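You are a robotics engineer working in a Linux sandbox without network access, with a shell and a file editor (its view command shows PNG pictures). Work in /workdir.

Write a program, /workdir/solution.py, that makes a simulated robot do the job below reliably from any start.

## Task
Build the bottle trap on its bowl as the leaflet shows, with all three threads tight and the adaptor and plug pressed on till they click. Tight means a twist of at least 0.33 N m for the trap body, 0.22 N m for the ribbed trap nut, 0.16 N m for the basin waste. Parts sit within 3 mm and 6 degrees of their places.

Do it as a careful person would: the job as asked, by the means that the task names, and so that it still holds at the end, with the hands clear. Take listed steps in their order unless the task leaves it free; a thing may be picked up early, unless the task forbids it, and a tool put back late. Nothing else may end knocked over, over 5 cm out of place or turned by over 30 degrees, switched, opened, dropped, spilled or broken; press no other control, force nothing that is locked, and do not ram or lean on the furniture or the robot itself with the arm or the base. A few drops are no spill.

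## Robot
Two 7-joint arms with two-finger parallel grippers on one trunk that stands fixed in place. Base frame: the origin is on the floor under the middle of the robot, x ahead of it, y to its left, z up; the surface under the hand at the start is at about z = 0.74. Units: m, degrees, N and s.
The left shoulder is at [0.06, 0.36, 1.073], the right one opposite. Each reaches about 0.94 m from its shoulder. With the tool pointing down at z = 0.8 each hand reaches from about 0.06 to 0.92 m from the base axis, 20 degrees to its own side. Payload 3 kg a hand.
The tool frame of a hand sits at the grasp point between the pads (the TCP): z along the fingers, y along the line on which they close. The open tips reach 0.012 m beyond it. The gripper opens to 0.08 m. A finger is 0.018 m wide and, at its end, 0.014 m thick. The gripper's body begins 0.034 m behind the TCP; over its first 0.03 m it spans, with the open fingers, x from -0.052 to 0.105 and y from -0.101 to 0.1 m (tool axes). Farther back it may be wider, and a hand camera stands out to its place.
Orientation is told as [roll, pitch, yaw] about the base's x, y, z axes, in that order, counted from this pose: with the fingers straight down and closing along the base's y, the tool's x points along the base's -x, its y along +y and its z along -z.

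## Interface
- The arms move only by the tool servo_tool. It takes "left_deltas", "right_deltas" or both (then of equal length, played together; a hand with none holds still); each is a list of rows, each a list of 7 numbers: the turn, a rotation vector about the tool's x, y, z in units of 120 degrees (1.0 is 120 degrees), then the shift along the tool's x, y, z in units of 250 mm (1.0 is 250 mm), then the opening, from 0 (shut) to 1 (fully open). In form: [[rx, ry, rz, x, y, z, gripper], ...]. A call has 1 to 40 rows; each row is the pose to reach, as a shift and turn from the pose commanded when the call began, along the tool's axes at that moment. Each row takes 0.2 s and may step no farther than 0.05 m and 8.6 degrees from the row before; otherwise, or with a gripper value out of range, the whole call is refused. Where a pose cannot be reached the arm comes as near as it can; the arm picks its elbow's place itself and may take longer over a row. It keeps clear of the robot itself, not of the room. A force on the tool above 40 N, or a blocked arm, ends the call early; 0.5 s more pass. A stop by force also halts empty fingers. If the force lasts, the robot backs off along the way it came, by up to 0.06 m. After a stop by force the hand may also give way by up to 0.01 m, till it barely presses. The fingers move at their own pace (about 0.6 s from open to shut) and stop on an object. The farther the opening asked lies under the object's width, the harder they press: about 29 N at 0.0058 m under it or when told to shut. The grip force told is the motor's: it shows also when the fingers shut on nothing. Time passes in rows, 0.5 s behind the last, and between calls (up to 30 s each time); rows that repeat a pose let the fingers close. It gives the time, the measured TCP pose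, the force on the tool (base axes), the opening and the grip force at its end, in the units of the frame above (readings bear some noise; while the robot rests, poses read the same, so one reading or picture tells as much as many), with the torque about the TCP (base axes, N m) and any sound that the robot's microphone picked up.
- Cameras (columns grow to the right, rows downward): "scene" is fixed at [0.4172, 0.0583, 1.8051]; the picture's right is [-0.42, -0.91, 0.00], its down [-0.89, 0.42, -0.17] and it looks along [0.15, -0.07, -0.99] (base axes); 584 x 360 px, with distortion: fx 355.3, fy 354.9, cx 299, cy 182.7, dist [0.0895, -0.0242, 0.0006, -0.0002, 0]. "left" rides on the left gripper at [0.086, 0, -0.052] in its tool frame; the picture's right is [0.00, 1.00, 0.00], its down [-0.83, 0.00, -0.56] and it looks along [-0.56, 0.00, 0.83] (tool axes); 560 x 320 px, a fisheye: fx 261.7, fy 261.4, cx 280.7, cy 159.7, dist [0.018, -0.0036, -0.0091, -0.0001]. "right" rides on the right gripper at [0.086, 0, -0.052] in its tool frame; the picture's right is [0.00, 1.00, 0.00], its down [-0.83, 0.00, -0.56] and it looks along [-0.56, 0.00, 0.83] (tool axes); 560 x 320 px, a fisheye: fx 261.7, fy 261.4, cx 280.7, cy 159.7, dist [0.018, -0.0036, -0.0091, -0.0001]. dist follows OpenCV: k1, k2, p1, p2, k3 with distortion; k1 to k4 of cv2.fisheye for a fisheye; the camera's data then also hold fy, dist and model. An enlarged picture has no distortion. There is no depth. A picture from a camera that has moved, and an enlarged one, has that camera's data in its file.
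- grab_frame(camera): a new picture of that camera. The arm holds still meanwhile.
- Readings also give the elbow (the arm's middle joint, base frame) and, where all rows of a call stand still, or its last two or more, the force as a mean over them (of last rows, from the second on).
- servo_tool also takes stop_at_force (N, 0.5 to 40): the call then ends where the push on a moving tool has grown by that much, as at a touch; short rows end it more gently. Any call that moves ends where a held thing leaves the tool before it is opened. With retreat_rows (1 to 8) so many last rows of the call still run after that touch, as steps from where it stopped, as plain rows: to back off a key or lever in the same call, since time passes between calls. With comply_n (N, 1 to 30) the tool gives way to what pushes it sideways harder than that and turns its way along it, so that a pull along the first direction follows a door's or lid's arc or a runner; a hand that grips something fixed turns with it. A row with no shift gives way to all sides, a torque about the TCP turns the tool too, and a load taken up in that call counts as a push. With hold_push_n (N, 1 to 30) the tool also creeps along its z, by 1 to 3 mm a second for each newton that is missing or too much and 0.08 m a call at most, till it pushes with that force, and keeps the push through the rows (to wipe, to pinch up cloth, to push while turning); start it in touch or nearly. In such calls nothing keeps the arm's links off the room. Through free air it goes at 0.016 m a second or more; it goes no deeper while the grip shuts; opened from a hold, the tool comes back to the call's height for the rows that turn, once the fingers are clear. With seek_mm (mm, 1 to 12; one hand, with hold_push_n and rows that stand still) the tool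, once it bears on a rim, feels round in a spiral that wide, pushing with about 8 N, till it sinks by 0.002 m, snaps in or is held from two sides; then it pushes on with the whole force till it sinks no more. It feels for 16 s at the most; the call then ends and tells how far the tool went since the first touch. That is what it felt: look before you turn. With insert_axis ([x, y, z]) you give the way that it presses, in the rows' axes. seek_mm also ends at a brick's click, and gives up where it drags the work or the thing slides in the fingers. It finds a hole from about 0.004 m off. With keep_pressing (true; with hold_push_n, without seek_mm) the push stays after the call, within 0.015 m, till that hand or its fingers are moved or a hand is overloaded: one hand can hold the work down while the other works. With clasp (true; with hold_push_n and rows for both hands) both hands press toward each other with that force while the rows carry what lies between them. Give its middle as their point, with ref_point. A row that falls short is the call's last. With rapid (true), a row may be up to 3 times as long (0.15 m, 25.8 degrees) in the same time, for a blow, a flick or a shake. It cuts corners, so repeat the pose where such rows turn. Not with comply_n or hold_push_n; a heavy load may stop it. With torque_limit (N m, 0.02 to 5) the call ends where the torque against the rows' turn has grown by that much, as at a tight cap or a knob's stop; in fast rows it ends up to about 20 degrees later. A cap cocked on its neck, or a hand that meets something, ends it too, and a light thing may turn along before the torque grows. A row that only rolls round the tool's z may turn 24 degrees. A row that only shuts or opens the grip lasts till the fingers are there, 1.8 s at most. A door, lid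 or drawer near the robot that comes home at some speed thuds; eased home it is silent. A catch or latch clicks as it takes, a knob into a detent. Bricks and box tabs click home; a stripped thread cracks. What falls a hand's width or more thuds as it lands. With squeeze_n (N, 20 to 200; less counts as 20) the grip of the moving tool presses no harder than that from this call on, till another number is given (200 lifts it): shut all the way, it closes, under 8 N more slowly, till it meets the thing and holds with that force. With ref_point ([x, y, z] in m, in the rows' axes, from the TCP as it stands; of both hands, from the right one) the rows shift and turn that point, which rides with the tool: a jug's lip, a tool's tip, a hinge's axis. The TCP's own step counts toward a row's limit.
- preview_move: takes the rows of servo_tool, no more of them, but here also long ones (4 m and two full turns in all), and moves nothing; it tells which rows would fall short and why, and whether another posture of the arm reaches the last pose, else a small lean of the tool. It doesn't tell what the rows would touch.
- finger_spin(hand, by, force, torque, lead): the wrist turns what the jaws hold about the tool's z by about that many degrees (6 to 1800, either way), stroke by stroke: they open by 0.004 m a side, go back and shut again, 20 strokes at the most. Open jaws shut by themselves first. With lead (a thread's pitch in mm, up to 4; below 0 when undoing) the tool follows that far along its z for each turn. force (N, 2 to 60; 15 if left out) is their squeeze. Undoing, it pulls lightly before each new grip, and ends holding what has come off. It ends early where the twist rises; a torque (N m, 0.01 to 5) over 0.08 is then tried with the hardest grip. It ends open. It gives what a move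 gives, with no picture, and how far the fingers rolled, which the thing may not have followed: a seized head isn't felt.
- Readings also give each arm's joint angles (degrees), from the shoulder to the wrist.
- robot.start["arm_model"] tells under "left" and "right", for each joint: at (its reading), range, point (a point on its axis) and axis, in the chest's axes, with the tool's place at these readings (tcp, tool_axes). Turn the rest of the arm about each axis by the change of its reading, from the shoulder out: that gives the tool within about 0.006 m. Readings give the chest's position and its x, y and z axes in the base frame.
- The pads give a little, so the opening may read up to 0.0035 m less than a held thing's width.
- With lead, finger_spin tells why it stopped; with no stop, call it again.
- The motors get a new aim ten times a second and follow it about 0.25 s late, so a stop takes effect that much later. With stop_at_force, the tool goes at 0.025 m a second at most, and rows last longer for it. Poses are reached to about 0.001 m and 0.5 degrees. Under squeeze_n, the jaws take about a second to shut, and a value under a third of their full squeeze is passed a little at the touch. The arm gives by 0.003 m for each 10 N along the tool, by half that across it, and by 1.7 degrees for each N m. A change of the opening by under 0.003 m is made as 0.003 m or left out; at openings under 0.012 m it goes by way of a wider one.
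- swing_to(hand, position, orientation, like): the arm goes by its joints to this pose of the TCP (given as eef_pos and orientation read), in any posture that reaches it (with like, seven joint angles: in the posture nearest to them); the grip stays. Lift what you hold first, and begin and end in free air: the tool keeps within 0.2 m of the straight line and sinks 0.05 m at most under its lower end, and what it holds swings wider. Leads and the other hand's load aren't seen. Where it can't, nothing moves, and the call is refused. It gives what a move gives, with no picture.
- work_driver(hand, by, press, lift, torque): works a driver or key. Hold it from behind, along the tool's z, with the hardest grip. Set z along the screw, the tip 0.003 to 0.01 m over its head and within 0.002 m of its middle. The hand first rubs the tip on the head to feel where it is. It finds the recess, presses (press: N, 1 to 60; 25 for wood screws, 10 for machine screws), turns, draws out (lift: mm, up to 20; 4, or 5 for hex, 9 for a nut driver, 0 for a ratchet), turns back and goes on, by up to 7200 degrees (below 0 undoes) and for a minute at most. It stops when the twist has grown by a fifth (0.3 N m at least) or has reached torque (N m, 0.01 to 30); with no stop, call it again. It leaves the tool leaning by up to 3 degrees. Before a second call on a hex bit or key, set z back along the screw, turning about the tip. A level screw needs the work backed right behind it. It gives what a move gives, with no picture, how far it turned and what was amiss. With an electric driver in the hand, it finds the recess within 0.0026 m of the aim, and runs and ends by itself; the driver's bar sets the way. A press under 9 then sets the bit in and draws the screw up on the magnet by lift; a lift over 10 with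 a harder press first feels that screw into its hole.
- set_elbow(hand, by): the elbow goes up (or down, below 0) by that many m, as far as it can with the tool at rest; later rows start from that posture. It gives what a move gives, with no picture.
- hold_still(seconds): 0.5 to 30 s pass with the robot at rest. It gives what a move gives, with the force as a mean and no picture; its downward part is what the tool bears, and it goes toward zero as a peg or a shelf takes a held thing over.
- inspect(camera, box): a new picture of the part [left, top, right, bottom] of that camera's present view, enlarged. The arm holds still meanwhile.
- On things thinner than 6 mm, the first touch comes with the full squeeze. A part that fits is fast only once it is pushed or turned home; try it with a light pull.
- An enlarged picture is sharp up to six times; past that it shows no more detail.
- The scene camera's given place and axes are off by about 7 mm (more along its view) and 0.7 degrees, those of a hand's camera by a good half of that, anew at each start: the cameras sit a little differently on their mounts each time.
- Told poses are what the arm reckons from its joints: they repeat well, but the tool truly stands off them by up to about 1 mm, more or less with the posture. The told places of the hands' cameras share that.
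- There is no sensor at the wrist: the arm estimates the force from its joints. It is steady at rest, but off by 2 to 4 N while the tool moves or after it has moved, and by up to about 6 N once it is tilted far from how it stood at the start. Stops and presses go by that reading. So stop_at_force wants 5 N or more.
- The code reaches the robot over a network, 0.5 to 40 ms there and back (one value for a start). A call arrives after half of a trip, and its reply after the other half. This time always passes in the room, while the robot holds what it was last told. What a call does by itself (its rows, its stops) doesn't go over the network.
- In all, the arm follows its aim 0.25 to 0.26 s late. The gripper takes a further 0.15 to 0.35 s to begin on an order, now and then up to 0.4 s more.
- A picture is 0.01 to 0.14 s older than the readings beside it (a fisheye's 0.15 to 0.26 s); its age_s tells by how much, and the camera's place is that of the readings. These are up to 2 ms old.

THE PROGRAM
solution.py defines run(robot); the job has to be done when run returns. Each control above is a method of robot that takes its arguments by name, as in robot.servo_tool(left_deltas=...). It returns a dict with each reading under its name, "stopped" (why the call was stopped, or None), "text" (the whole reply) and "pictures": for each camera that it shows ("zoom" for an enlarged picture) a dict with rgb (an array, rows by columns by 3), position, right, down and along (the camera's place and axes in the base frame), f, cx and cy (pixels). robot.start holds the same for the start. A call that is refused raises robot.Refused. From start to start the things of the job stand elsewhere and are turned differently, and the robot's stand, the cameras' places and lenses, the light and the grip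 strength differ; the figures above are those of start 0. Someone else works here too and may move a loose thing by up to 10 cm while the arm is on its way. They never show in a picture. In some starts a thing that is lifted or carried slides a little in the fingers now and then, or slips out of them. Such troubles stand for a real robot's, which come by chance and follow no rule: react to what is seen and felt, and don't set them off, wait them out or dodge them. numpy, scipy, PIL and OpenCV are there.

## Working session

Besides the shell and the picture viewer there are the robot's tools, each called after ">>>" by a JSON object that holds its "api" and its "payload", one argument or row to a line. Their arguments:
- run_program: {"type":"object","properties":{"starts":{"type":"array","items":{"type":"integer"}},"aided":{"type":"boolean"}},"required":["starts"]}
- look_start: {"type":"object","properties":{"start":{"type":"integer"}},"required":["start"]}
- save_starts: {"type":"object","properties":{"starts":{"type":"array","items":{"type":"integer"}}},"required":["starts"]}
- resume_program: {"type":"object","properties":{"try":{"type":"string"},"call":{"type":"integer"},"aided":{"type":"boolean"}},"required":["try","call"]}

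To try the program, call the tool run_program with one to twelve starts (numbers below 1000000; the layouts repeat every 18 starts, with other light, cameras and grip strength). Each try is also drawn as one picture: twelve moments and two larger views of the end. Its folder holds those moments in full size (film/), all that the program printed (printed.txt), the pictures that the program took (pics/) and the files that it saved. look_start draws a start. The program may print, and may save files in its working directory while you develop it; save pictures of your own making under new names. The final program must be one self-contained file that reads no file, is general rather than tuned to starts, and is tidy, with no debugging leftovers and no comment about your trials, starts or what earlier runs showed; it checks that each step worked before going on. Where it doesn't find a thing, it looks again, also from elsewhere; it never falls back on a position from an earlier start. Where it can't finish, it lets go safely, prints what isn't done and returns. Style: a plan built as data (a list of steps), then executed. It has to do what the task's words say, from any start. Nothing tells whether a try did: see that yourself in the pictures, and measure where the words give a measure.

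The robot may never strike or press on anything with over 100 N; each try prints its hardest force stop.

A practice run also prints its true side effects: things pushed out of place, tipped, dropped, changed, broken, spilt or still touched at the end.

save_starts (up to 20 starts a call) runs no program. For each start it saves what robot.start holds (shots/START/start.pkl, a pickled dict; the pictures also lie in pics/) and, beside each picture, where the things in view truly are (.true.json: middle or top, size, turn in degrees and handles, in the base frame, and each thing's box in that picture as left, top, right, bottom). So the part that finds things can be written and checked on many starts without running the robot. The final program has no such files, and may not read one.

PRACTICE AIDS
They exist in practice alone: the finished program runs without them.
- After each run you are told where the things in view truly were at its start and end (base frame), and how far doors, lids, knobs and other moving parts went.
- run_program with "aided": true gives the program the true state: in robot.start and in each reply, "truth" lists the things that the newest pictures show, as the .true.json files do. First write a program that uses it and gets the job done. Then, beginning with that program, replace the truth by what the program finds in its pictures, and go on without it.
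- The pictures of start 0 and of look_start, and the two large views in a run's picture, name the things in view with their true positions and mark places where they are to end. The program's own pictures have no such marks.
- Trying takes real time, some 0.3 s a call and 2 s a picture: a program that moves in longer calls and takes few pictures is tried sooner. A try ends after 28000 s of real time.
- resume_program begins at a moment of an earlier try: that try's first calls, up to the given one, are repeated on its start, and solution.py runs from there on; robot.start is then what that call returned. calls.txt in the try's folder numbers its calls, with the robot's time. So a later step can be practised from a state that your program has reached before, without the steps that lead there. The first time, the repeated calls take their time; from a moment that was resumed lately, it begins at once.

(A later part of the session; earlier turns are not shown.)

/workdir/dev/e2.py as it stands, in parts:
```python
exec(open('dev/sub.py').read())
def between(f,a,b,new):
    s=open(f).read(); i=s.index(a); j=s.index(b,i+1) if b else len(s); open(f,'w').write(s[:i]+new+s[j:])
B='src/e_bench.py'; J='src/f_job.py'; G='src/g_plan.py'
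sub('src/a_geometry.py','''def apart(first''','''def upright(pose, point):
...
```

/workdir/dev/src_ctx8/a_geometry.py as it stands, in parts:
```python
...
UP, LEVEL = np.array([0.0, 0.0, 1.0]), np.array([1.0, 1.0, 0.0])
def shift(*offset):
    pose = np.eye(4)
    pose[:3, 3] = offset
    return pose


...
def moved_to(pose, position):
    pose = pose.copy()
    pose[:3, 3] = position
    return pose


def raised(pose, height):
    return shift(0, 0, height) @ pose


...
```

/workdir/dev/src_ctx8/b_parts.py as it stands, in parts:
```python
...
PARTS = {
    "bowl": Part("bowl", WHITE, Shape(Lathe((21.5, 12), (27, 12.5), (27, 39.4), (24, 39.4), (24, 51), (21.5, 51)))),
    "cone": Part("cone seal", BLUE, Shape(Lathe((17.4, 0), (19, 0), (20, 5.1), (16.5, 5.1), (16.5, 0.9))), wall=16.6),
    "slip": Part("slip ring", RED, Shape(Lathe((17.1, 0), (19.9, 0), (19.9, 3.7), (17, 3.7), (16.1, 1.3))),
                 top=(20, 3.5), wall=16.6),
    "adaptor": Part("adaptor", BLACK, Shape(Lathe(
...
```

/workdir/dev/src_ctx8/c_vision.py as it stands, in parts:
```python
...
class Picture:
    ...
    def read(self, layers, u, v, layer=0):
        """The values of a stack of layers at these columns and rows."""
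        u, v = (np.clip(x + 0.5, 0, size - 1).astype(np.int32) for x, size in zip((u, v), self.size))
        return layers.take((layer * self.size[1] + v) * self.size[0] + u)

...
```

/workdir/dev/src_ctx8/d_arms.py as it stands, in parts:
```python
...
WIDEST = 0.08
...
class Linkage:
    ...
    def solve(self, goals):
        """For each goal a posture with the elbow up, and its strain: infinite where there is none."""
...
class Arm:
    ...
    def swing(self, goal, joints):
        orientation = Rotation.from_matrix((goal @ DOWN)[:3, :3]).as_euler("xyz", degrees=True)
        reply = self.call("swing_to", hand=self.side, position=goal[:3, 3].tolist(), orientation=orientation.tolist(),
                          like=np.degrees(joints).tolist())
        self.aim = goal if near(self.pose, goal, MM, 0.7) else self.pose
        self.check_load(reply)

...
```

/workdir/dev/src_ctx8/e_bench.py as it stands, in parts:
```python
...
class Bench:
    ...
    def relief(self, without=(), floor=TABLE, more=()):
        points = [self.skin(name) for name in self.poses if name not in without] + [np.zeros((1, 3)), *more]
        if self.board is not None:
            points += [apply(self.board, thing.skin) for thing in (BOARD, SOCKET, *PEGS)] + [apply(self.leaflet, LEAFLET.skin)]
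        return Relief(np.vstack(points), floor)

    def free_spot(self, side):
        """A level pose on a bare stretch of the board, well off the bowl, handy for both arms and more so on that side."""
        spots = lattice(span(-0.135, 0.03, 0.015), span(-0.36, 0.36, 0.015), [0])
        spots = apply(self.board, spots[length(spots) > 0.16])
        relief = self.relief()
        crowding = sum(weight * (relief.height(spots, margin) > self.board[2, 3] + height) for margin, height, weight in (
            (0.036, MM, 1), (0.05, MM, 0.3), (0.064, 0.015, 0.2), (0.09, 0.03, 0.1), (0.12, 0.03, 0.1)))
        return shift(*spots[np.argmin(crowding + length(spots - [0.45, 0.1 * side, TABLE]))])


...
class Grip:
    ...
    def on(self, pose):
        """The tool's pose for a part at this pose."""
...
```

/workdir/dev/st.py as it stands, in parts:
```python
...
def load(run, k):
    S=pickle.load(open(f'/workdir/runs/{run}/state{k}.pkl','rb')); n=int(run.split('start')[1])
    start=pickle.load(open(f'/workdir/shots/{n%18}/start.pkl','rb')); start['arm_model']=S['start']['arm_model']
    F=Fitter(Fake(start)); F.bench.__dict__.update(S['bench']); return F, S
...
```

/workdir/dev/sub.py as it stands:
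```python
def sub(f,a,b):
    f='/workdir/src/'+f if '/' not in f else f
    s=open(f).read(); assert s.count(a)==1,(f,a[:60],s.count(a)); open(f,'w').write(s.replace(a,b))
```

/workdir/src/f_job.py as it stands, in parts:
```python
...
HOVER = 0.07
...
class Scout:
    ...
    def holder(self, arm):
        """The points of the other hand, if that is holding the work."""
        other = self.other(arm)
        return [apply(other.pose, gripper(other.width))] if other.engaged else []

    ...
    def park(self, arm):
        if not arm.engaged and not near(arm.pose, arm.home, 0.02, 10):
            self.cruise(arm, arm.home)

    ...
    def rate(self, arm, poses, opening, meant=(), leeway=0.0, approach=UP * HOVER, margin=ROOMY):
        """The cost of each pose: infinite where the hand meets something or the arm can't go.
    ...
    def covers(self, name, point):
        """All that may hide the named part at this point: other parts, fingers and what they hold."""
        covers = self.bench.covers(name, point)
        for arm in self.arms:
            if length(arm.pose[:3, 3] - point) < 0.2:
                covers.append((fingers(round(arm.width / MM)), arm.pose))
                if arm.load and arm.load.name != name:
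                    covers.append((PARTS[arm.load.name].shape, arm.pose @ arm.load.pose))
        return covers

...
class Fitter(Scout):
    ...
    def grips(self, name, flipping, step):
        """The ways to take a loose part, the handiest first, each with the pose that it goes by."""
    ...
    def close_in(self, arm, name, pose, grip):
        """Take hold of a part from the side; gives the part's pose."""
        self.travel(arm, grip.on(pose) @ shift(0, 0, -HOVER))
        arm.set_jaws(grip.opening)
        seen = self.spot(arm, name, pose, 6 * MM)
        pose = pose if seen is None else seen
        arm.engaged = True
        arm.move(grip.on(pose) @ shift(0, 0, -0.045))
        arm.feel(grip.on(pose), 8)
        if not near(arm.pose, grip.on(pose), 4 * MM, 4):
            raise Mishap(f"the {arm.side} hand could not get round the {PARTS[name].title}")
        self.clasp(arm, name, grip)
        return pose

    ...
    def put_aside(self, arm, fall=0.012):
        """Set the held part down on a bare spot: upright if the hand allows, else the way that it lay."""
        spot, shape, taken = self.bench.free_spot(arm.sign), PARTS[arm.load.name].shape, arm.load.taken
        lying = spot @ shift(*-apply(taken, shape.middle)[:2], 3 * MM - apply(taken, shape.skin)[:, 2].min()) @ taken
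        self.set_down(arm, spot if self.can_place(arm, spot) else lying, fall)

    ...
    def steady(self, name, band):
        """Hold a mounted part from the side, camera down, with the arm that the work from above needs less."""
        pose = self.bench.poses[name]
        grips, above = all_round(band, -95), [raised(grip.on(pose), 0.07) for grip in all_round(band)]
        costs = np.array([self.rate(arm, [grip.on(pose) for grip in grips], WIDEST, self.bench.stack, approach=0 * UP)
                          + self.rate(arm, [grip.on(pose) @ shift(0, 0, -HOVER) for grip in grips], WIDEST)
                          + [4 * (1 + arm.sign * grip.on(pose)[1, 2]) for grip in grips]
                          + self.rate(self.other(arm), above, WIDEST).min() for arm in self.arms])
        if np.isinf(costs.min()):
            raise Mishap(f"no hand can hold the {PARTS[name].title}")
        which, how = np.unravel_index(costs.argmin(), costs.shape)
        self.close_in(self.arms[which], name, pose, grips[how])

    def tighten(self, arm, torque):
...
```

```bash
cd /workdir && python3 - <<'E'
exec(open('dev/sub.py').read())
sub('f_job.py','''        """Hold a mounted part from the side, camera down, with the arm that the work from above needs less."""
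''','''        """Hold a mounted part from the side, camera down, with the arm that the work from above needs less.
        That arm comes by its joints, since in another posture its wrist would reach the board."""
''')
sub('f_job.py','''        costs = np.array([self.rate(arm, [grip.on(pose) for grip in grips], WIDEST, self.bench.stack, approach=0 * UP)
                          + self.rate(arm, [grip.on(pose) @ shift(0, 0, -HOVER) for grip in grips], WIDEST)
''','''        starts = [grip.on(pose) @ shift(0, 0, -HOVER) for grip in grips]
        costs = np.array([self.rate(arm, [grip.on(pose) for grip in grips], WIDEST, self.bench.stack, approach=0 * UP)
                          + self.rate(arm, starts, WIDEST, approach=0.15 * UP)
''')
sub('f_job.py','''        self.close_in(self.arms[which], name, pose, grips[how])
''','''        for arm in self.arms:
            self.park(arm)
        arm, start = self.arms[which], raised(starts[how], 0.15)
        arm.swing(start, arm.linkage.solve([start])[0][0])
        self.close_in(arm, name, pose, grips[how])
''')
sub('f_job.py','''        pose = pose if seen is None else seen
''','''        if seen is not None:
            pose = moved_to(pose, [*seen[:2, 3], pose[2, 3]]) if name in self.bench.stack else seen
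''')
sub('f_job.py','''        spot, shape, taken = self.bench.free_spot(arm.sign), PARTS[arm.load.name].shape, arm.load.taken
''','''        spot, shape, taken = self.bench.free_spot(arm.sign, self.holder(arm)), PARTS[arm.load.name].shape, arm.load.taken
''')
sub('e_bench.py','''    def free_spot(self, side):''','''    def free_spot(self, side, more=()):''')
sub('e_bench.py','''        relief = self.relief()
        crowding''','''        relief = self.relief(more=more)
        crowding''')
E
./build.sh tail; grep -n "def upright" -A8 src/a_geometry.py
```

```text
1854 solution.py
68:def upright(pose, point):
69-    """The pose set straight up about a point of its own."""
70-    straight = aligned(pose, np.eye(4))
71-    return moved_to(straight, apply(pose, point) - apply(straight, point))
72-
73-
74-def about(point, motion):
75-    """The motion carried out about a point instead of the origin."""
76-    return shift(*point) @ motion @ shift(*-point)
```

>>> {"api": "resume_program", "payload": {
  "try": "039_start230",
  "call": 173,
  "aided": true
}}

```text
start 230: the program ran to its end; ended at 750 s after 121 calls; force stops 0; side effects: none; picture: runs/043_start230/film.png
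truly, at the start (base frame, m): bowl seal middle [0.473, 0.15, 0.763], turned -90.0 degrees; dip tube middle [0.486, -0.176, 0.776], turned 95.0 degrees; inlet pipe middle [0.606, -0.034, 0.796], turned -78.0 degrees; cone seal middle [0.473, -0.25, 0.763], turned -90.0 degrees; slip ring middle [0.643, 0.05, 0.763], turned -90.0 degrees; trap body middle [0.513, -0.334, 0.778], turned -167.0 degrees; ribbed trap nut middle [0.663, -0.143, 0.762], turned -27.0 degrees; waste adaptor middle [0.553, -0.429, 0.77], turned -80.0 degrees; basin waste middle [0.619, 0.129, 0.776], turned 69.0 degrees; click plug middle [0.481, 0.243, 0.769], turned 113.0 degrees; trap bowl middle [0.583, -0.1, 0.778], turned -90.0 degrees; bottle trap board middle [0.548, -0.1, 0.759], turned -90.0 degrees; bottle trap leaflet middle [0.846, -0.085, 0.873], turned -91.0 degrees
truly, at the end (base frame, m): bowl seal middle [0.584, -0.1, 0.794], turned -87.0 degrees; inlet pipe middle [0.584, -0.1, 0.864], turned 7.0 degrees; cone seal middle [0.473, -0.25, 0.763], turned -90.0 degrees; slip ring middle [0.643, 0.05, 0.763], turned -90.0 degrees; trap body middle [0.584, -0.114, 0.834], turned -88.0 degrees; ribbed trap nut middle [0.663, -0.143, 0.762], turned -27.0 degrees; waste adaptor middle [0.545, -0.28, 0.77], turned -81.0 degrees; basin waste middle [0.619, 0.129, 0.776], turned 69.0 degrees; click plug middle [0.481, 0.243, 0.769], turned 113.0 degrees; trap bowl middle [0.584, -0.1, 0.778], turned -90.0 degrees; bottle trap board middle [0.548, -0.1, 0.759], turned -90.0 degrees; bottle trap leaflet middle [0.846, -0.085, 0.873], turned -91.0 degrees; mosaic border board middle [0.507, -0.1, 0.55], turned -90.0 degrees
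While trying to make sure that the inlet pipe is the right way up: the inlet pipe was upside down.
stopped early
```

```bash
cd /workdir && grep -E "^\[(23[5-9]|2[4-7][0-9]) " runs/043_start230/log.txt | sed 's/ true \[.*ft/ ft/; s/  */ /g' | cut -c1-140; echo '{"mishaps":16,"keep":1,"resume":{},"prove":1}' > dev/cfg.json
```

```text
[235 673s] . r servo11 [585.6 -98.4 932. ] [ 0.1 -0.1 -0.6] w48.5 g35 F[-0.6 -2.6 6.4] Tz-0.13 q7 48 
[236 675s] . r servo2 [585.5 -98.5 932.1] [ 0.1 0. -0.6] w64.4 g0 F[ 0.3 -2. 1.2] Tz-0.12 q7 48 
[237 676s] . r servo4 [585.3 -98.9 959.5] [ 0.1 0. -0.6] w64.4 g0 F[-1.1 -0.1 -0.2] Tz0.13 q7 46 
[238 680s] . r servo14 [ 576.7 -94.5 1004.3] [ 0.3 -0.2 -33.7] w64.4 g0 F[-1.9 -0.9 -1.2] Tz0.05 q7 73 
[239 680s] ov026_adaptor share 0.73 moved [-0.9 -0.6 -1.1] err [ 0. 0.4 -0.6] tilt 1/1 ft [0.9, 0.937]
[240 686s] . r servo21 [ 358. -559.7 1147.5] [ 0.4 -0.1 -30.2] w64.4 g0 F[-0.2 -1.1 0.5] Tz0.14 q7 -7 
[241 690s] . l swing0 [ 584. -25.9 1029.3] [-179.9 -84.8 89.9] w47.3 g0 F[-1.8 -0.2 3.5] Tz0.47 q7 -144 
[242 693s] . l servo14 [584.4 -25.1 879.2] [-179.7 -84.8 89.6] w47.3 g0 F[-1.8 -0.3 2.5] Tz0.46 q7 -156 
[243 695s] . l servo2 [584.4 -25.2 879.3] [-179.7 -84.8 89.7] w58.1 g0 F[-1.5 -0.3 2.4] Tz0.46 q7 -156 
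[244 695s] ov027_pipe share 0.87 moved [ 0.1 -4.4 -0.1] err [ 0.9 -1.3 -0.6] tilt 3/0 ft [0.82, 0.908]
[245 696s] . l servo2 [584.1 -55. 881.6] [-179.8 -84.8 89.7] w58.1 g0 F[-1.1 -0.5 2.2] Tz0.39 q7 -155 
[246 700s] . l servo19 [584.7 -99.2 885.8] [-179.8 -84.8 89.7] w58.1 g0 F[-0.4 0.2 1.8] Tz0.36 q7 -154 
[247 702s] . l servo3 [584.5 -99.3 885.8] [-179.9 -84.8 89.8] w30.3 g35 F[-0.6 0.1 1.9] Tz0.36 q7 -154 
[247 702s] choose adaptor ('right', 0, 0, [-1.0, 0.0, 0.0])
[248 707s] . r servo21 [ 582.3 -99.9 1000.8] [-1.1 -0.1 90.1] w64.4 g0 F[-1.9 -0.9 1.2] Tz-0.02 q7 -59 
[249 707s] ov028_adaptor share 0.71 moved [ 1.7 -0.7 -0.1] err [ 0.2 -0.6 -1.7] tilt 2/1 ft [0.9, 0.937]
[250 709s] . r servo2 [ 584.7 -101.1 976.5] [ 0.3 -0.1 90. ] w64.4 g0 F[-0.3 -0.8 2.4] Tz-0.04 q7 -57 
[251 713s] . r servo19 [ 585.1 -100.7 931.5] [ 0.3 -0.1 90.1] w64.4 g0 F[-1.3 -0.3 2.1] Tz-0.27 q7 -55 
[252 714s] . r servo3 [ 584.9 -100.6 931.6] [ 0.3 -0.1 90.1] w48.5 g35 F[-1.4 -0.7 1.8] Tz-0.27 q7 -55 
[253 716s] . r servo4 [ 584.7 -100.8 961.3] [ 0.3 -0.1 90.1] w48.5 g35 F[-1.4 -0.8 -0.4] Tz0.03 q7 -57 
[254 720s] . r servo12 [ 542.3 -279.9 823.9] [ 0.6 -0.1 89.8] w48.5 g35 F[-1.4 -0.4 0.3] Tz-0.01 q7 -70 
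[255 720s] ov029_adaptor share 0.64 moved [-0.4 0.7 -0.4] err [ 0.4 -0.4 -1.8] tilt 2/1 ft [0.792, 0.829]
[255 720s] ov030_adaptor share 0.67 moved [-0.2 0.1 -0. ] err [ 0.5 -0.7 -1.4] tilt 1/1 ft [0.792, 0.829]
[256 722s] . r servo4 [ 544.2 -280.5 793.8] [-0.1 -0.4 89.9] w48.5 g35 F[-0.5 -1.9 0.1] Tz-0.14 q7 -67 
[257 724s] . r servo9 [ 544.8 -280.6 783.6] [-0.1 -0.3 89.9] w48.5 g35 F[-0.5 -1.4 0.7] Tz-0.00 q7 -66 stopped in row 9 (right hand): TOUCH
[258 725s] . r servo2 [ 544.8 -280.6 783.6] [-0.1 -0.3 89.9] w64.4 g0 F[-0.4 -1.3 0.4] Tz-0.00 q7 -66 
[259 726s] . r servo3 [ 544.4 -280.2 813.9] [-0.1 -0.3 89.9] w64.4 g0 F[-1.9 -0.4 0.4] Tz0.06 q7 -69 
[260 734s] . r servo34 [ 361.8 -560.8 1150.6] [ 0.2 0.1 -29.8] w64.4 g0 F[ 0.1 -0.9 -0.1] Tz0.04 q7 -5 
[261 735s] . l servo2 [584.4 -99.7 885.7] [-179.8 -84.8 89.7] w50.2 g0 F[-1.1 0. 3.7] Tz0.28 q7 -154 
[262 737s] . l servo6 [584.3 -30.1 879.3] [-179.8 -84.8 89.7] w50.2 g0 F[-0.9 -0.8 2. ] Tz0.32 q7 -156 
[263 745s] . l servo38 [ 360.7 561.3 1148.1] [-0.3 0.2 29.7] w50.2 g0 F[-0.1 -0.6 0.6] Tz0.13 q7 -1 
[264 750s] . r servo22 [576.4 -94.1 973.3] [ -0.3 -0.1 -33.7] w64.4 g0 F[-1.3 -1.6 1.4] Tz-0.05 q7 72 
[265 750s] ov031_pipe share 0.83 moved [-0.8 -0.2 -1.1] err [-0.3 0.6 -1.5] tilt 0/0 ft [0.82, 0.908]
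[265 750s] done: err [-0.3 0.6 -1.5] tilt 0/0 ft [0.82, 0.908]
[265 750s] END real 559s cpu 22s
```

```bash
cd /workdir && python3 - <<'E'
exec(open('dev/sub.py').read())
sub('f_job.py','''            pose = moved_to(pose, [*seen[:2, 3], pose[2, 3]]) if name in self.bench.stack else seen
''','''            pose = shift(*(grip.on(seen) - grip.on(pose))[:3, 3] * LEVEL) @ pose if name in self.bench.stack else seen
''')
E
./build.sh tail; cat dev/cfg.json
```

```text
1854 solution.py
{"mishaps":16,"keep":1,"resume":{},"prove":1}
```

>>> {"api": "run_program", "payload": {
  "starts": [243,244,245,246,247,248,249,250,251,252,253,260],
  "aided": true
}}

```text
start 243: the program ran to its end; ended at 1055 s after 383 calls; force stops 0; side effects: none; picture: runs/044_start243/film.png
truly, at the start (base frame, m): bowl seal middle [0.473, 0.2, 0.763], turned -90.0 degrees; dip tube middle [0.441, -0.13, 0.776], turned 39.0 degrees; inlet pipe middle [0.561, 0.079, 0.796], turned -26.0 degrees; cone seal middle [0.473, -0.2, 0.763], turned -90.0 degrees; slip ring middle [0.643, 0.1, 0.763], turned -90.0 degrees; trap body middle [0.601, -0.372, 0.778], turned -133.0 degrees; ribbed trap nut middle [0.432, 0.08, 0.762], turned -131.0 degrees; waste adaptor middle [0.471, -0.397, 0.77], turned 93.0 degrees; basin waste middle [0.641, 0.24, 0.776], turned 12.0 degrees; click plug middle [0.417, 0.279, 0.769], turned -169.0 degrees; trap bowl middle [0.583, -0.05, 0.778], turned -90.0 degrees; bottle trap board middle [0.548, -0.05, 0.759], turned -90.0 degrees; bottle trap leaflet middle [0.825, 0.057, 0.873], turned -87.0 degrees
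truly, at the end (base frame, m): bowl seal middle [0.583, -0.051, 0.794], turned -92.0 degrees; dip tube middle [0.584, -0.05, 0.796], turned 37.0 degrees; inlet pipe middle [0.583, -0.051, 0.864], turned -30.0 degrees; cone seal middle [0.583, -0.05, 0.874], turned -99.0 degrees; slip ring middle [0.583, -0.05, 0.878], turned -93.0 degrees; trap body middle [0.582, -0.064, 0.833], turned -95.0 degrees; ribbed trap nut middle [0.583, -0.05, 0.873], turned 24.0 degrees; waste adaptor middle [0.583, -0.051, 0.908], turned 91.0 degrees; basin waste middle [0.583, -0.051, 0.936], turned 10.0 degrees; click plug middle [0.583, -0.051, 0.953], turned -169.0 degrees
truly, parts that move: bench leaf turns from 0 (shut) to 90 (open) degrees: -0 at the start, -0 to -0 on the way, -0 at the end
The bottle trap is built.

start 244: the program ran to its end; ended at 1142 s after 426 calls; force stops 1, the hardest at 40 N; side effects: none; picture: runs/044_start244/film.png
truly, at the start (base frame, m): bowl seal middle [0.523, 0.15, 0.763], turned -90.0 degrees; dip tube middle [0.488, -0.14, 0.776], turned -39.0 degrees; inlet pipe middle [0.578, -0.016, 0.796], turned 78.0 degrees; cone seal middle [0.523, -0.25, 0.763], turned -90.0 degrees; slip ring middle [0.693, 0.05, 0.763], turned -90.0 degrees; trap body middle [0.59, -0.389, 0.778], turned -79.0 degrees; ribbed trap nut middle [0.454, -0.247, 0.762], turned 149.0 degrees; waste adaptor middle [0.466, -0.359, 0.77], turned 46.0 degrees; basin waste middle [0.691, 0.132, 0.776], turned 63.0 degrees; click plug middle [0.695, 0.28, 0.769], turned 67.0 degrees; trap bowl middle [0.633, -0.1, 0.778], turned -90.0 degrees; bottle trap board middle [0.598, -0.1, 0.759], turned -90.0 degrees; bottle trap leaflet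 middle [0.897, -0.016, 0.873], turned -90.0 degrees
truly, at the end (base frame, m): bowl seal middle [0.634, -0.1, 0.794], turned -93.0 degrees; dip tube middle [0.634, -0.1, 0.796], turned -35.0 degrees; inlet pipe middle [0.633, -0.1, 0.864], turned 76.0 degrees; cone seal middle [0.633, -0.1, 0.874], turned -89.0 degrees; slip ring middle [0.633, -0.1, 0.878], turned -106.0 degrees; trap body middle [0.634, -0.114, 0.833], turned -89.0 degrees; ribbed trap nut middle [0.633, -0.1, 0.873], turned -45.0 degrees; waste adaptor middle [0.633, -0.1, 0.908], turned 1.0 degrees; basin waste middle [0.633, -0.1, 0.936], turned 69.0 degrees; click plug middle [0.633, -0.101, 0.953], turned 67.0 degrees
While trying to put the adaptor onto the inlet pipe: the fingers missed the adaptor.
The bottle trap is built.

start 245: the program ran to its end; ended at 1011 s after 370 calls; force stops 0; side effects: none; picture: runs/044_start245/film.png
truly, at the start (base frame, m): bowl seal middle [0.573, 0.15, 0.763], turned -90.0 degrees; dip tube middle [0.527, -0.138, 0.776], turned 48.0 degrees; inlet pipe middle [0.648, 0.005, 0.796], turned 7.0 degrees; cone seal middle [0.573, -0.25, 0.763], turned -90.0 degrees; slip ring middle [0.743, 0.05, 0.763], turned -90.0 degrees; trap body middle [0.57, -0.422, 0.778], turned -126.0 degrees; ribbed trap nut middle [0.795, -0.068, 0.762], turned -166.0 degrees; waste adaptor middle [0.702, -0.417, 0.77], turned 112.0 degrees; basin waste middle [0.745, 0.188, 0.776], turned 62.0 degrees; click plug middle [0.724, 0.285, 0.769], turned 59.0 degrees; trap bowl middle [0.683, -0.1, 0.778], turned -90.0 degrees; bottle trap board middle [0.648, -0.1, 0.759], turned -90.0 degrees; bottle trap leaflet middle [0.95, -0.093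, 0.873], turned -90.0 degrees
truly, at the end (base frame, m): bowl seal middle [0.682, -0.1, 0.794], turned -87.0 degrees; dip tube middle [0.683, -0.099, 0.796], turned 46.0 degrees; inlet pipe middle [0.683, -0.1, 0.864], turned 5.0 degrees; cone seal middle [0.683, -0.1, 0.874], turned -88.0 degrees; slip ring middle [0.683, -0.1, 0.878], turned -88.0 degrees; trap body middle [0.683, -0.114, 0.833], turned -90.0 degrees; ribbed trap nut middle [0.683, -0.1, 0.873], turned 4.0 degrees; waste adaptor middle [0.683, -0.1, 0.908], turned 111.0 degrees; basin waste middle [0.683, -0.1, 0.936], turned 3.0 degrees; click plug middle [0.683, -0.1, 0.953], turned 120.0 degrees
truly, parts that move: bench leaf turns from 0 (shut) to 90 (open) degrees: -0 at the start, -0 to -0 on the way, -0 at the end
The bottle trap is built.

start 246: the program ran to its end; ended at 1051 s after 384 calls; force stops 0; side effects: none; picture: runs/044_start246/film.png
truly, at the start (base frame, m): bowl seal middle [0.573, 0.25, 0.763], turned -90.0 degrees; dip tube middle [0.761, -0.104, 0.776], turned 124.0 degrees; inlet pipe middle [0.673, 0.115, 0.796], turned 100.0 degrees; cone seal middle [0.573, -0.15, 0.763], turned -90.0 degrees; slip ring middle [0.743, 0.15, 0.763], turned -90.0 degrees; trap body middle [0.706, -0.302, 0.778], turned -65.0 degrees; ribbed trap nut middle [0.808, 0.121, 0.758], turned 88.0 degrees; waste adaptor middle [0.508, -0.297, 0.77], turned 79.0 degrees; basin waste middle [0.726, 0.382, 0.776], turned 12.0 degrees; click plug middle [0.737, 0.272, 0.769], turned 119.0 degrees; bottle trap board middle [0.648, 0.0, 0.759], turned -90.0 degrees; trap bowl middle [0.683, 0.0, 0.778], turned -90.0 degrees
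truly, at the end (base frame, m): bowl seal middle [0.684, 0.001, 0.794], turned -69.0 degrees; dip tube middle [0.684, 0.0, 0.796], turned 123.0 degrees; inlet pipe middle [0.683, 0.0, 0.864], turned 106.0 degrees; cone seal middle [0.683, 0.0, 0.874], turned -89.0 degrees; slip ring middle [0.683, 0.0, 0.878], turned -91.0 degrees; trap body middle [0.684, -0.014, 0.834], turned -89.0 degrees; ribbed trap nut middle [0.683, 0.0, 0.873], turned -89.0 degrees; waste adaptor middle [0.683, 0.0, 0.908], turned 81.0 degrees; basin waste middle [0.683, 0.0, 0.936], turned 13.0 degrees; click plug middle [0.683, 0.0, 0.953], turned 120.0 degrees
The bottle trap is built.

start 247: the program ran to its end; ended at 1128 s after 407 calls; force stops 0; side effects: none; picture: runs/044_start247/film.png
truly, at the start (base frame, m): bowl seal middle [0.423, 0.15, 0.763], turned -90.0 degrees; dip tube middle [0.58, -0.171, 0.776], turned -158.0 degrees; inlet pipe middle [0.473, 0.058, 0.796], turned -23.0 degrees; cone seal middle [0.423, -0.25, 0.763], turned -90.0 degrees; slip ring middle [0.593, 0.05, 0.763], turned -90.0 degrees; trap body middle [0.469, -0.424, 0.778], turned 147.0 degrees; ribbed trap nut middle [0.415, -0.149, 0.762], turned -102.0 degrees; waste adaptor middle [0.602, -0.329, 0.77], turned 78.0 degrees; basin waste middle [0.596, 0.239, 0.776], turned 85.0 degrees; click plug middle [0.539, 0.136, 0.769], turned 144.0 degrees; bottle trap leaflet middle [0.764, -0.207, 0.873], turned -88.0 degrees; trap bowl middle [0.533, -0.1, 0.778], turned -90.0 degrees; bottle trap board middle [0.498, -0.1, 0.759], turned -90.0 degrees
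truly, at the end (base frame, m): bowl seal middle [0.533, -0.1, 0.794], turned -92.0 degrees; dip tube middle [0.533, -0.101, 0.796], turned -159.0 degrees; inlet pipe middle [0.533, -0.1, 0.864], turned -27.0 degrees; cone seal middle [0.533, -0.1, 0.874], turned -94.0 degrees; slip ring middle [0.533, -0.1, 0.878], turned -93.0 degrees; trap body middle [0.533, -0.114, 0.833], turned -91.0 degrees; ribbed trap nut middle [0.533, -0.1, 0.873], turned 65.0 degrees; waste adaptor middle [0.533, -0.1, 0.908], turned 77.0 degrees; basin waste middle [0.533, -0.1, 0.936], turned 85.0 degrees; click plug middle [0.533, -0.1, 0.953], turned 143.0 degrees
truly, parts that move: bench leaf turns from 0 (shut) to 90 (open) degrees: -0 at the start, -0 to -0 on the way, -0 at the end
While trying to put the dip tube onto the bowl: the fingers missed the dip tube.
The bottle trap is built.

start 248: the program ran to its end; ended at 1120 s after 392 calls; force stops 0; side effects: none; picture: runs/044_start248/film.png
truly, at the start (base frame, m): bowl seal middle [0.473, 0.15, 0.763], turned -90.0 degrees; dip tube middle [0.486, -0.176, 0.776], turned 95.0 degrees; inlet pipe middle [0.606, -0.034, 0.796], turned -78.0 degrees; cone seal middle [0.473, -0.25, 0.763], turned -90.0 degrees; slip ring middle [0.643, 0.05, 0.763], turned -90.0 degrees; trap body middle [0.513, -0.334, 0.778], turned -167.0 degrees; ribbed trap nut middle [0.663, -0.143, 0.762], turned -27.0 degrees; waste adaptor middle [0.553, -0.429, 0.77], turned -80.0 degrees; basin waste middle [0.619, 0.129, 0.776], turned 69.0 degrees; click plug middle [0.481, 0.243, 0.769], turned 113.0 degrees; trap bowl middle [0.583, -0.1, 0.778], turned -90.0 degrees; bottle trap board middle [0.548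, -0.1, 0.759], turned -90.0 degrees; bottle trap leaflet middle [0.846, -0.085, 0.873], turned -91.0 degrees
truly, at the end (base frame, m): bowl seal middle [0.583, -0.1, 0.794], turned -96.0 degrees; dip tube middle [0.583, -0.1, 0.796], turned 94.0 degrees; inlet pipe middle [0.583, -0.101, 0.864], turned -70.0 degrees; cone seal middle [0.583, -0.1, 0.874], turned -93.0 degrees; slip ring middle [0.583, -0.1, 0.878], turned -90.0 degrees; trap body middle [0.583, -0.114, 0.833], turned -92.0 degrees; ribbed trap nut middle [0.583, -0.1, 0.873], turned 144.0 degrees; waste adaptor middle [0.583, -0.101, 0.908], turned -73.0 degrees; basin waste middle [0.583, -0.101, 0.936], turned 69.0 degrees; click plug middle [0.583, -0.101, 0.953], turned 113.0 degrees
The bottle trap is built.

start 249: the program ran to its end; ended at 1053 s after 387 calls; force stops 0; side effects: none; picture: runs/044_start249/film.png
truly, at the start (base frame, m): bowl seal middle [0.573, 0.25, 0.763], turned -90.0 degrees; dip tube middle [0.527, 0.083, 0.776], turned 106.0 degrees; inlet pipe middle [0.599, 0.091, 0.796], turned 85.0 degrees; cone seal middle [0.573, -0.15, 0.763], turned -90.0 degrees; slip ring middle [0.743, 0.15, 0.763], turned -90.0 degrees; trap body middle [0.67, -0.317, 0.778], turned 58.0 degrees; ribbed trap nut middle [0.679, -0.085, 0.762], turned -177.0 degrees; waste adaptor middle [0.569, -0.334, 0.77], turned -53.0 degrees; basin waste middle [0.538, 0.371, 0.776], turned -133.0 degrees; click plug middle [0.761, 0.282, 0.769], turned 153.0 degrees; trap bowl middle [0.683, 0.0, 0.778], turned -90.0 degrees; bottle trap board middle [0.648, 0.0, 0.759], turned -90.0 degrees; bottle trap leaflet middle [0.93, 0.021, 0.873], turned -89.0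 degrees
truly, at the end (base frame, m): bowl seal middle [0.684, 0.0, 0.794], turned -114.0 degrees; dip tube middle [0.684, 0.0, 0.796], turned 112.0 degrees; inlet pipe middle [0.683, -0.001, 0.864], turned 84.0 degrees; cone seal middle [0.683, 0.0, 0.874], turned -89.0 degrees; slip ring middle [0.683, -0.001, 0.878], turned -90.0 degrees; trap body middle [0.683, -0.014, 0.833], turned -90.0 degrees; ribbed trap nut middle [0.683, 0.0, 0.873], turned -9.0 degrees; waste adaptor middle [0.683, -0.001, 0.908], turned -47.0 degrees; basin waste middle [0.683, -0.001, 0.936], turned -133.0 degrees; click plug middle [0.683, -0.001, 0.953], turned 153.0 degrees
truly, parts that move: bench leaf turns from 0 (shut) to 90 (open) degrees: -0 at the start, -0 to -0 on the way, -0 at the end
The bottle trap is built.

start 250: the program ran to its end; ended at 1134 s after 412 calls; force stops 0; side effects: none; picture: runs/044_start250/film.png
truly, at the start (base frame, m): bowl seal middle [0.623, 0.2, 0.763], turned -90.0 degrees; dip tube middle [0.584, 0.124, 0.776], turned -104.0 degrees; inlet pipe middle [0.659, -0.018, 0.796], turned -99.0 degrees; cone seal middle [0.623, -0.2, 0.763], turned -90.0 degrees; slip ring middle [0.793, 0.1, 0.763], turned -90.0 degrees; trap body middle [0.723, -0.298, 0.778], turned 36.0 degrees; ribbed trap nut middle [0.585, -0.13, 0.762], turned 84.0 degrees; waste adaptor middle [0.592, -0.356, 0.77], turned -45.0 degrees; basin waste middle [0.638, 0.323, 0.776], turned -7.0 degrees; click plug middle [0.783, 0.315, 0.769], turned -74.0 degrees; trap bowl middle [0.733, -0.05, 0.778], turned -90.0 degrees; bottle trap board middle [0.698, -0.05, 0.759], turned -90.0 degrees
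truly, at the end (base frame, m): bowl seal middle [0.733, -0.05, 0.794], turned -85.0 degrees; dip tube middle [0.734, -0.05, 0.796], turned -91.0 degrees; inlet pipe middle [0.733, -0.05, 0.864], turned -106.0 degrees; cone seal middle [0.733, -0.05, 0.874], turned -76.0 degrees; slip ring middle [0.734, -0.05, 0.878], turned -92.0 degrees; trap body middle [0.733, -0.064, 0.833], turned -90.0 degrees; ribbed trap nut middle [0.733, -0.05, 0.873], turned -110.0 degrees; waste adaptor middle [0.733, -0.05, 0.908], turned -38.0 degrees; basin waste middle [0.733, -0.05, 0.936], turned 128.0 degrees; click plug middle [0.733, -0.05, 0.953], turned -74.0 degrees
The bottle trap is built.

start 251: the program ran to its end; ended at 780 s after 312 calls; force stops 0; side effects: none; picture: runs/044_start251/film.png
truly, at the start (base frame, m): bowl seal middle [0.423, 0.3, 0.763], turned -90.0 degrees; dip tube middle [0.584, -0.022, 0.776], turned 43.0 degrees; inlet pipe middle [0.52, 0.235, 0.796], turned 47.0 degrees; cone seal middle [0.423, -0.1, 0.763], turned -90.0 degrees; slip ring middle [0.593, 0.2, 0.763], turned -90.0 degrees; trap body middle [0.487, -0.221, 0.778], turned 49.0 degrees; ribbed trap nut middle [0.352, 0.078, 0.762], turned -37.0 degrees; waste adaptor middle [0.365, -0.215, 0.77], turned -170.0 degrees; basin waste middle [0.613, 0.289, 0.776], turned -172.0 degrees; click plug middle [0.557, 0.416, 0.769], turned -36.0 degrees; trap bowl middle [0.533, 0.05, 0.778], turned -90.0 degrees; bottle trap leaflet middle [0.789, 0.153, 0.873], turned -92.0 degrees; bottle trap board middle [0.498, 0.05, 0.759], turned -90.0 degrees
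truly, at the end (base frame, m): bowl seal middle [0.533, 0.049, 0.794], turned -71.0 degrees; dip tube middle [0.533, 0.049, 0.796], turned 48.0 degrees; inlet pipe middle [0.533, 0.05, 0.864], turned 44.0 degrees; cone seal middle [0.533, 0.05, 0.874], turned -98.0 degrees; slip ring middle [0.593, 0.2, 0.763], turned -90.0 degrees; trap body middle [0.533, 0.036, 0.834], turned -89.0 degrees; ribbed trap nut middle [0.352, 0.078, 0.762], turned -37.0 degrees; waste adaptor middle [0.495, -0.131, 0.77], turned -172.0 degrees; basin waste middle [0.613, 0.289, 0.776], turned -172.0 degrees; click plug middle [0.557, 0.416, 0.769], turned -36.0 degrees
While trying to put the cone seal onto the inlet pipe: the cone seal does not sit right.
While trying to put the cone seal onto the inlet pipe: the cone seal does not sit right.
While trying to put the cone seal onto the inlet pipe: the cone seal does not sit right.
While trying to put the cone seal onto the inlet pipe: the cone seal does not sit right.
While trying to put the cone seal onto the inlet pipe: the cone seal does not sit right.
While trying to put the cone seal onto the inlet pipe: the cone seal does not sit right.
While trying to put the cone seal onto the inlet pipe: the cone seal does not sit right.
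While trying to put the cone seal onto the inlet pipe: the cone seal does not sit right.
Not done: put the cone seal onto the inlet pipe.
Not done: put the slip ring onto the inlet pipe.
Not done: put the trap nut onto the inlet pipe.
Not done: screw the trap nut tight.
Not done: put the adaptor onto the inlet pipe.
Not done: press the adaptor on till it clicks.
Not done: put the basin waste onto the adaptor.
Not done: screw the basin waste tight.
Not done: put the plug onto the basin waste.
Not done: press the plug on till it clicks.

start 252: the program ran to its end; ended at 1186 s after 464 calls; force stops 0; side effects: none; picture: runs/044_start252/film.png
truly, at the start (base frame, m): bowl seal middle [0.573, 0.25, 0.763], turned -90.0 degrees; dip tube middle [0.592, -0.042, 0.776], turned -77.0 degrees; inlet pipe middle [0.672, 0.113, 0.796], turned -77.0 degrees; cone seal middle [0.573, -0.15, 0.763], turned -90.0 degrees; slip ring middle [0.743, 0.15, 0.763], turned -90.0 degrees; trap body middle [0.637, -0.354, 0.778], turned -26.0 degrees; ribbed trap nut middle [0.769, -0.125, 0.762], turned -84.0 degrees; waste adaptor middle [0.654, -0.247, 0.77], turned 133.0 degrees; basin waste middle [0.753, 0.272, 0.776], turned -96.0 degrees; click plug middle [0.551, 0.383, 0.769], turned 106.0 degrees; trap bowl middle [0.683, 0.0, 0.778], turned -90.0 degrees; bottle trap board middle [0.648, 0.0, 0.759], turned -90.0 degrees; bottle trap leaflet middle [0.936, -0.086, 0.873], turned -93.0 degrees
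truly, at the end (base frame, m): bowl seal middle [0.686, -0.008, 0.8], turned -102.0 degrees; dip tube middle [0.592, -0.042, 0.776], turned -77.0 degrees; inlet pipe middle [0.672, 0.113, 0.796], turned -77.0 degrees; cone seal middle [0.573, -0.15, 0.763], turned -90.0 degrees; slip ring middle [0.743, 0.15, 0.763], turned -90.0 degrees; trap body middle [0.637, -0.354, 0.778], turned -26.0 degrees; ribbed trap nut middle [0.769, -0.125, 0.762], turned -84.0 degrees; waste adaptor middle [0.547, -0.223, 0.77], turned 148.0 degrees; basin waste middle [0.753, 0.272, 0.776], turned -96.0 degrees; click plug middle [0.551, 0.383, 0.769], turned 106.0 degrees
While trying to put the bowl seal onto the bowl: the bowl seal slipped out of the fingers.
While trying to put the bowl seal onto the bowl: the bowl seal is not in sight.
While trying to put the bowl seal onto the bowl: the bowl seal is not in sight.
While trying to put the bowl seal onto the bowl: the bowl seal is not in sight.
While trying to put the bowl seal onto the bowl: the bowl seal is not in sight.
While trying to put the bowl seal onto the bowl: the bowl seal is not in sight.
While trying to put the bowl seal onto the bowl: the bowl seal is not in sight.
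While trying to put the bowl seal onto the bowl: the bowl seal is not in sight.
Not done: put the bowl seal onto the bowl.
Not done: put the dip tube onto the bowl.
Not done: put the trap body onto the dip tube.
Not done: screw the trap body tight.
Not done: put the inlet pipe onto the trap body.
Not done: make sure that the inlet pipe is the right way up.
Not done: put the cone seal onto the inlet pipe.
Not done: put the slip ring onto the inlet pipe.
Not done: put the trap nut onto the inlet pipe.
Not done: screw the trap nut tight.
Not done: put the adaptor onto the inlet pipe.
Not done: press the adaptor on till it clicks.
Not done: put the basin waste onto the adaptor.
Not done: screw the basin waste tight.
Not done: put the plug onto the basin waste.
Not done: press the plug on till it clicks.

start 253: the program ran to its end; ended at 1068 s after 393 calls; force stops 0; side effects: none; picture: runs/044_start253/film.png
truly, at the start (base frame, m): bowl seal middle [0.523, 0.2, 0.763], turned -90.0 degrees; dip tube middle [0.492, -0.069, 0.776], turned -79.0 degrees; inlet pipe middle [0.572, 0.093, 0.796], turned -134.0 degrees; cone seal middle [0.523, -0.2, 0.763], turned -90.0 degrees; slip ring middle [0.693, 0.1, 0.763], turned -90.0 degrees; trap body middle [0.704, -0.328, 0.778], turned 29.0 degrees; ribbed trap nut middle [0.6, -0.152, 0.762], turned -174.0 degrees; waste adaptor middle [0.453, -0.276, 0.77], turned 93.0 degrees; basin waste middle [0.653, 0.178, 0.776], turned 174.0 degrees; click plug middle [0.563, 0.393, 0.757], turned -34.0 degrees; trap bowl middle [0.633, -0.05, 0.778], turned -90.0 degrees; bottle trap board middle [0.598, -0.05, 0.759], turned -90.0 degrees; bottle trap leaflet middle [0.881, -0.017, 0.873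], turned -91.0 degrees
truly, at the end (base frame, m): bowl seal middle [0.633, -0.05, 0.794], turned -71.0 degrees; dip tube middle [0.633, -0.05, 0.796], turned -79.0 degrees; inlet pipe middle [0.633, -0.05, 0.864], turned -132.0 degrees; cone seal middle [0.633, -0.05, 0.874], turned -79.0 degrees; slip ring middle [0.633, -0.05, 0.878], turned -90.0 degrees; trap body middle [0.633, -0.064, 0.833], turned -90.0 degrees; ribbed trap nut middle [0.633, -0.05, 0.873], turned -8.0 degrees; waste adaptor middle [0.633, -0.05, 0.908], turned 87.0 degrees; basin waste middle [0.633, -0.05, 0.936], turned -179.0 degrees; click plug middle [0.633, -0.05, 0.953], turned -33.0 degrees
truly, parts that move: bench leaf turns from 0 (shut) to 90 (open) degrees: -0 at the start, -0 to -0 on the way, -0 at the end
The bottle trap is built.

start 260: the program ran to its end; ended at 1000 s after 375 calls; force stops 0; side effects: none; picture: runs/044_start260/film.png
truly, at the start (base frame, m): bowl seal middle [0.623, 0.1, 0.763], turned -90.0 degrees; dip tube middle [0.584, -0.015, 0.776], turned 165.0 degrees; inlet pipe middle [0.667, 0.003, 0.796], turned 98.0 degrees; cone seal middle [0.623, -0.3, 0.763], turned -90.0 degrees; slip ring middle [0.793, 0.0, 0.763], turned -90.0 degrees; trap body middle [0.691, -0.474, 0.778], turned -52.0 degrees; ribbed trap nut middle [0.66, -0.19, 0.762], turned 145.0 degrees; waste adaptor middle [0.57, -0.478, 0.77], turned 73.0 degrees; basin waste middle [0.574, 0.183, 0.776], turned 80.0 degrees; click plug middle [0.788, 0.157, 0.769], turned 17.0 degrees; bottle trap board middle [0.698, -0.15, 0.759], turned -90.0 degrees; trap bowl middle [0.733, -0.15, 0.778], turned -90.0 degrees
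truly, at the end (base frame, m): bowl seal middle [0.733, -0.149, 0.794], turned -89.0 degrees; dip tube middle [0.733, -0.15, 0.796], turned 166.0 degrees; inlet pipe middle [0.733, -0.15, 0.864], turned 95.0 degrees; cone seal middle [0.733, -0.15, 0.874], turned -95.0 degrees; trap body middle [0.733, -0.164, 0.833], turned -90.0 degrees; ribbed trap nut middle [0.733, -0.15, 0.873], turned -50.0 degrees; waste adaptor middle [0.733, -0.15, 0.908], turned 67.0 degrees; basin waste middle [0.733, -0.15, 0.936], turned 89.0 degrees; click plug middle [0.733, -0.15, 0.953], turned 47.0 degrees
The bottle trap is built.
```

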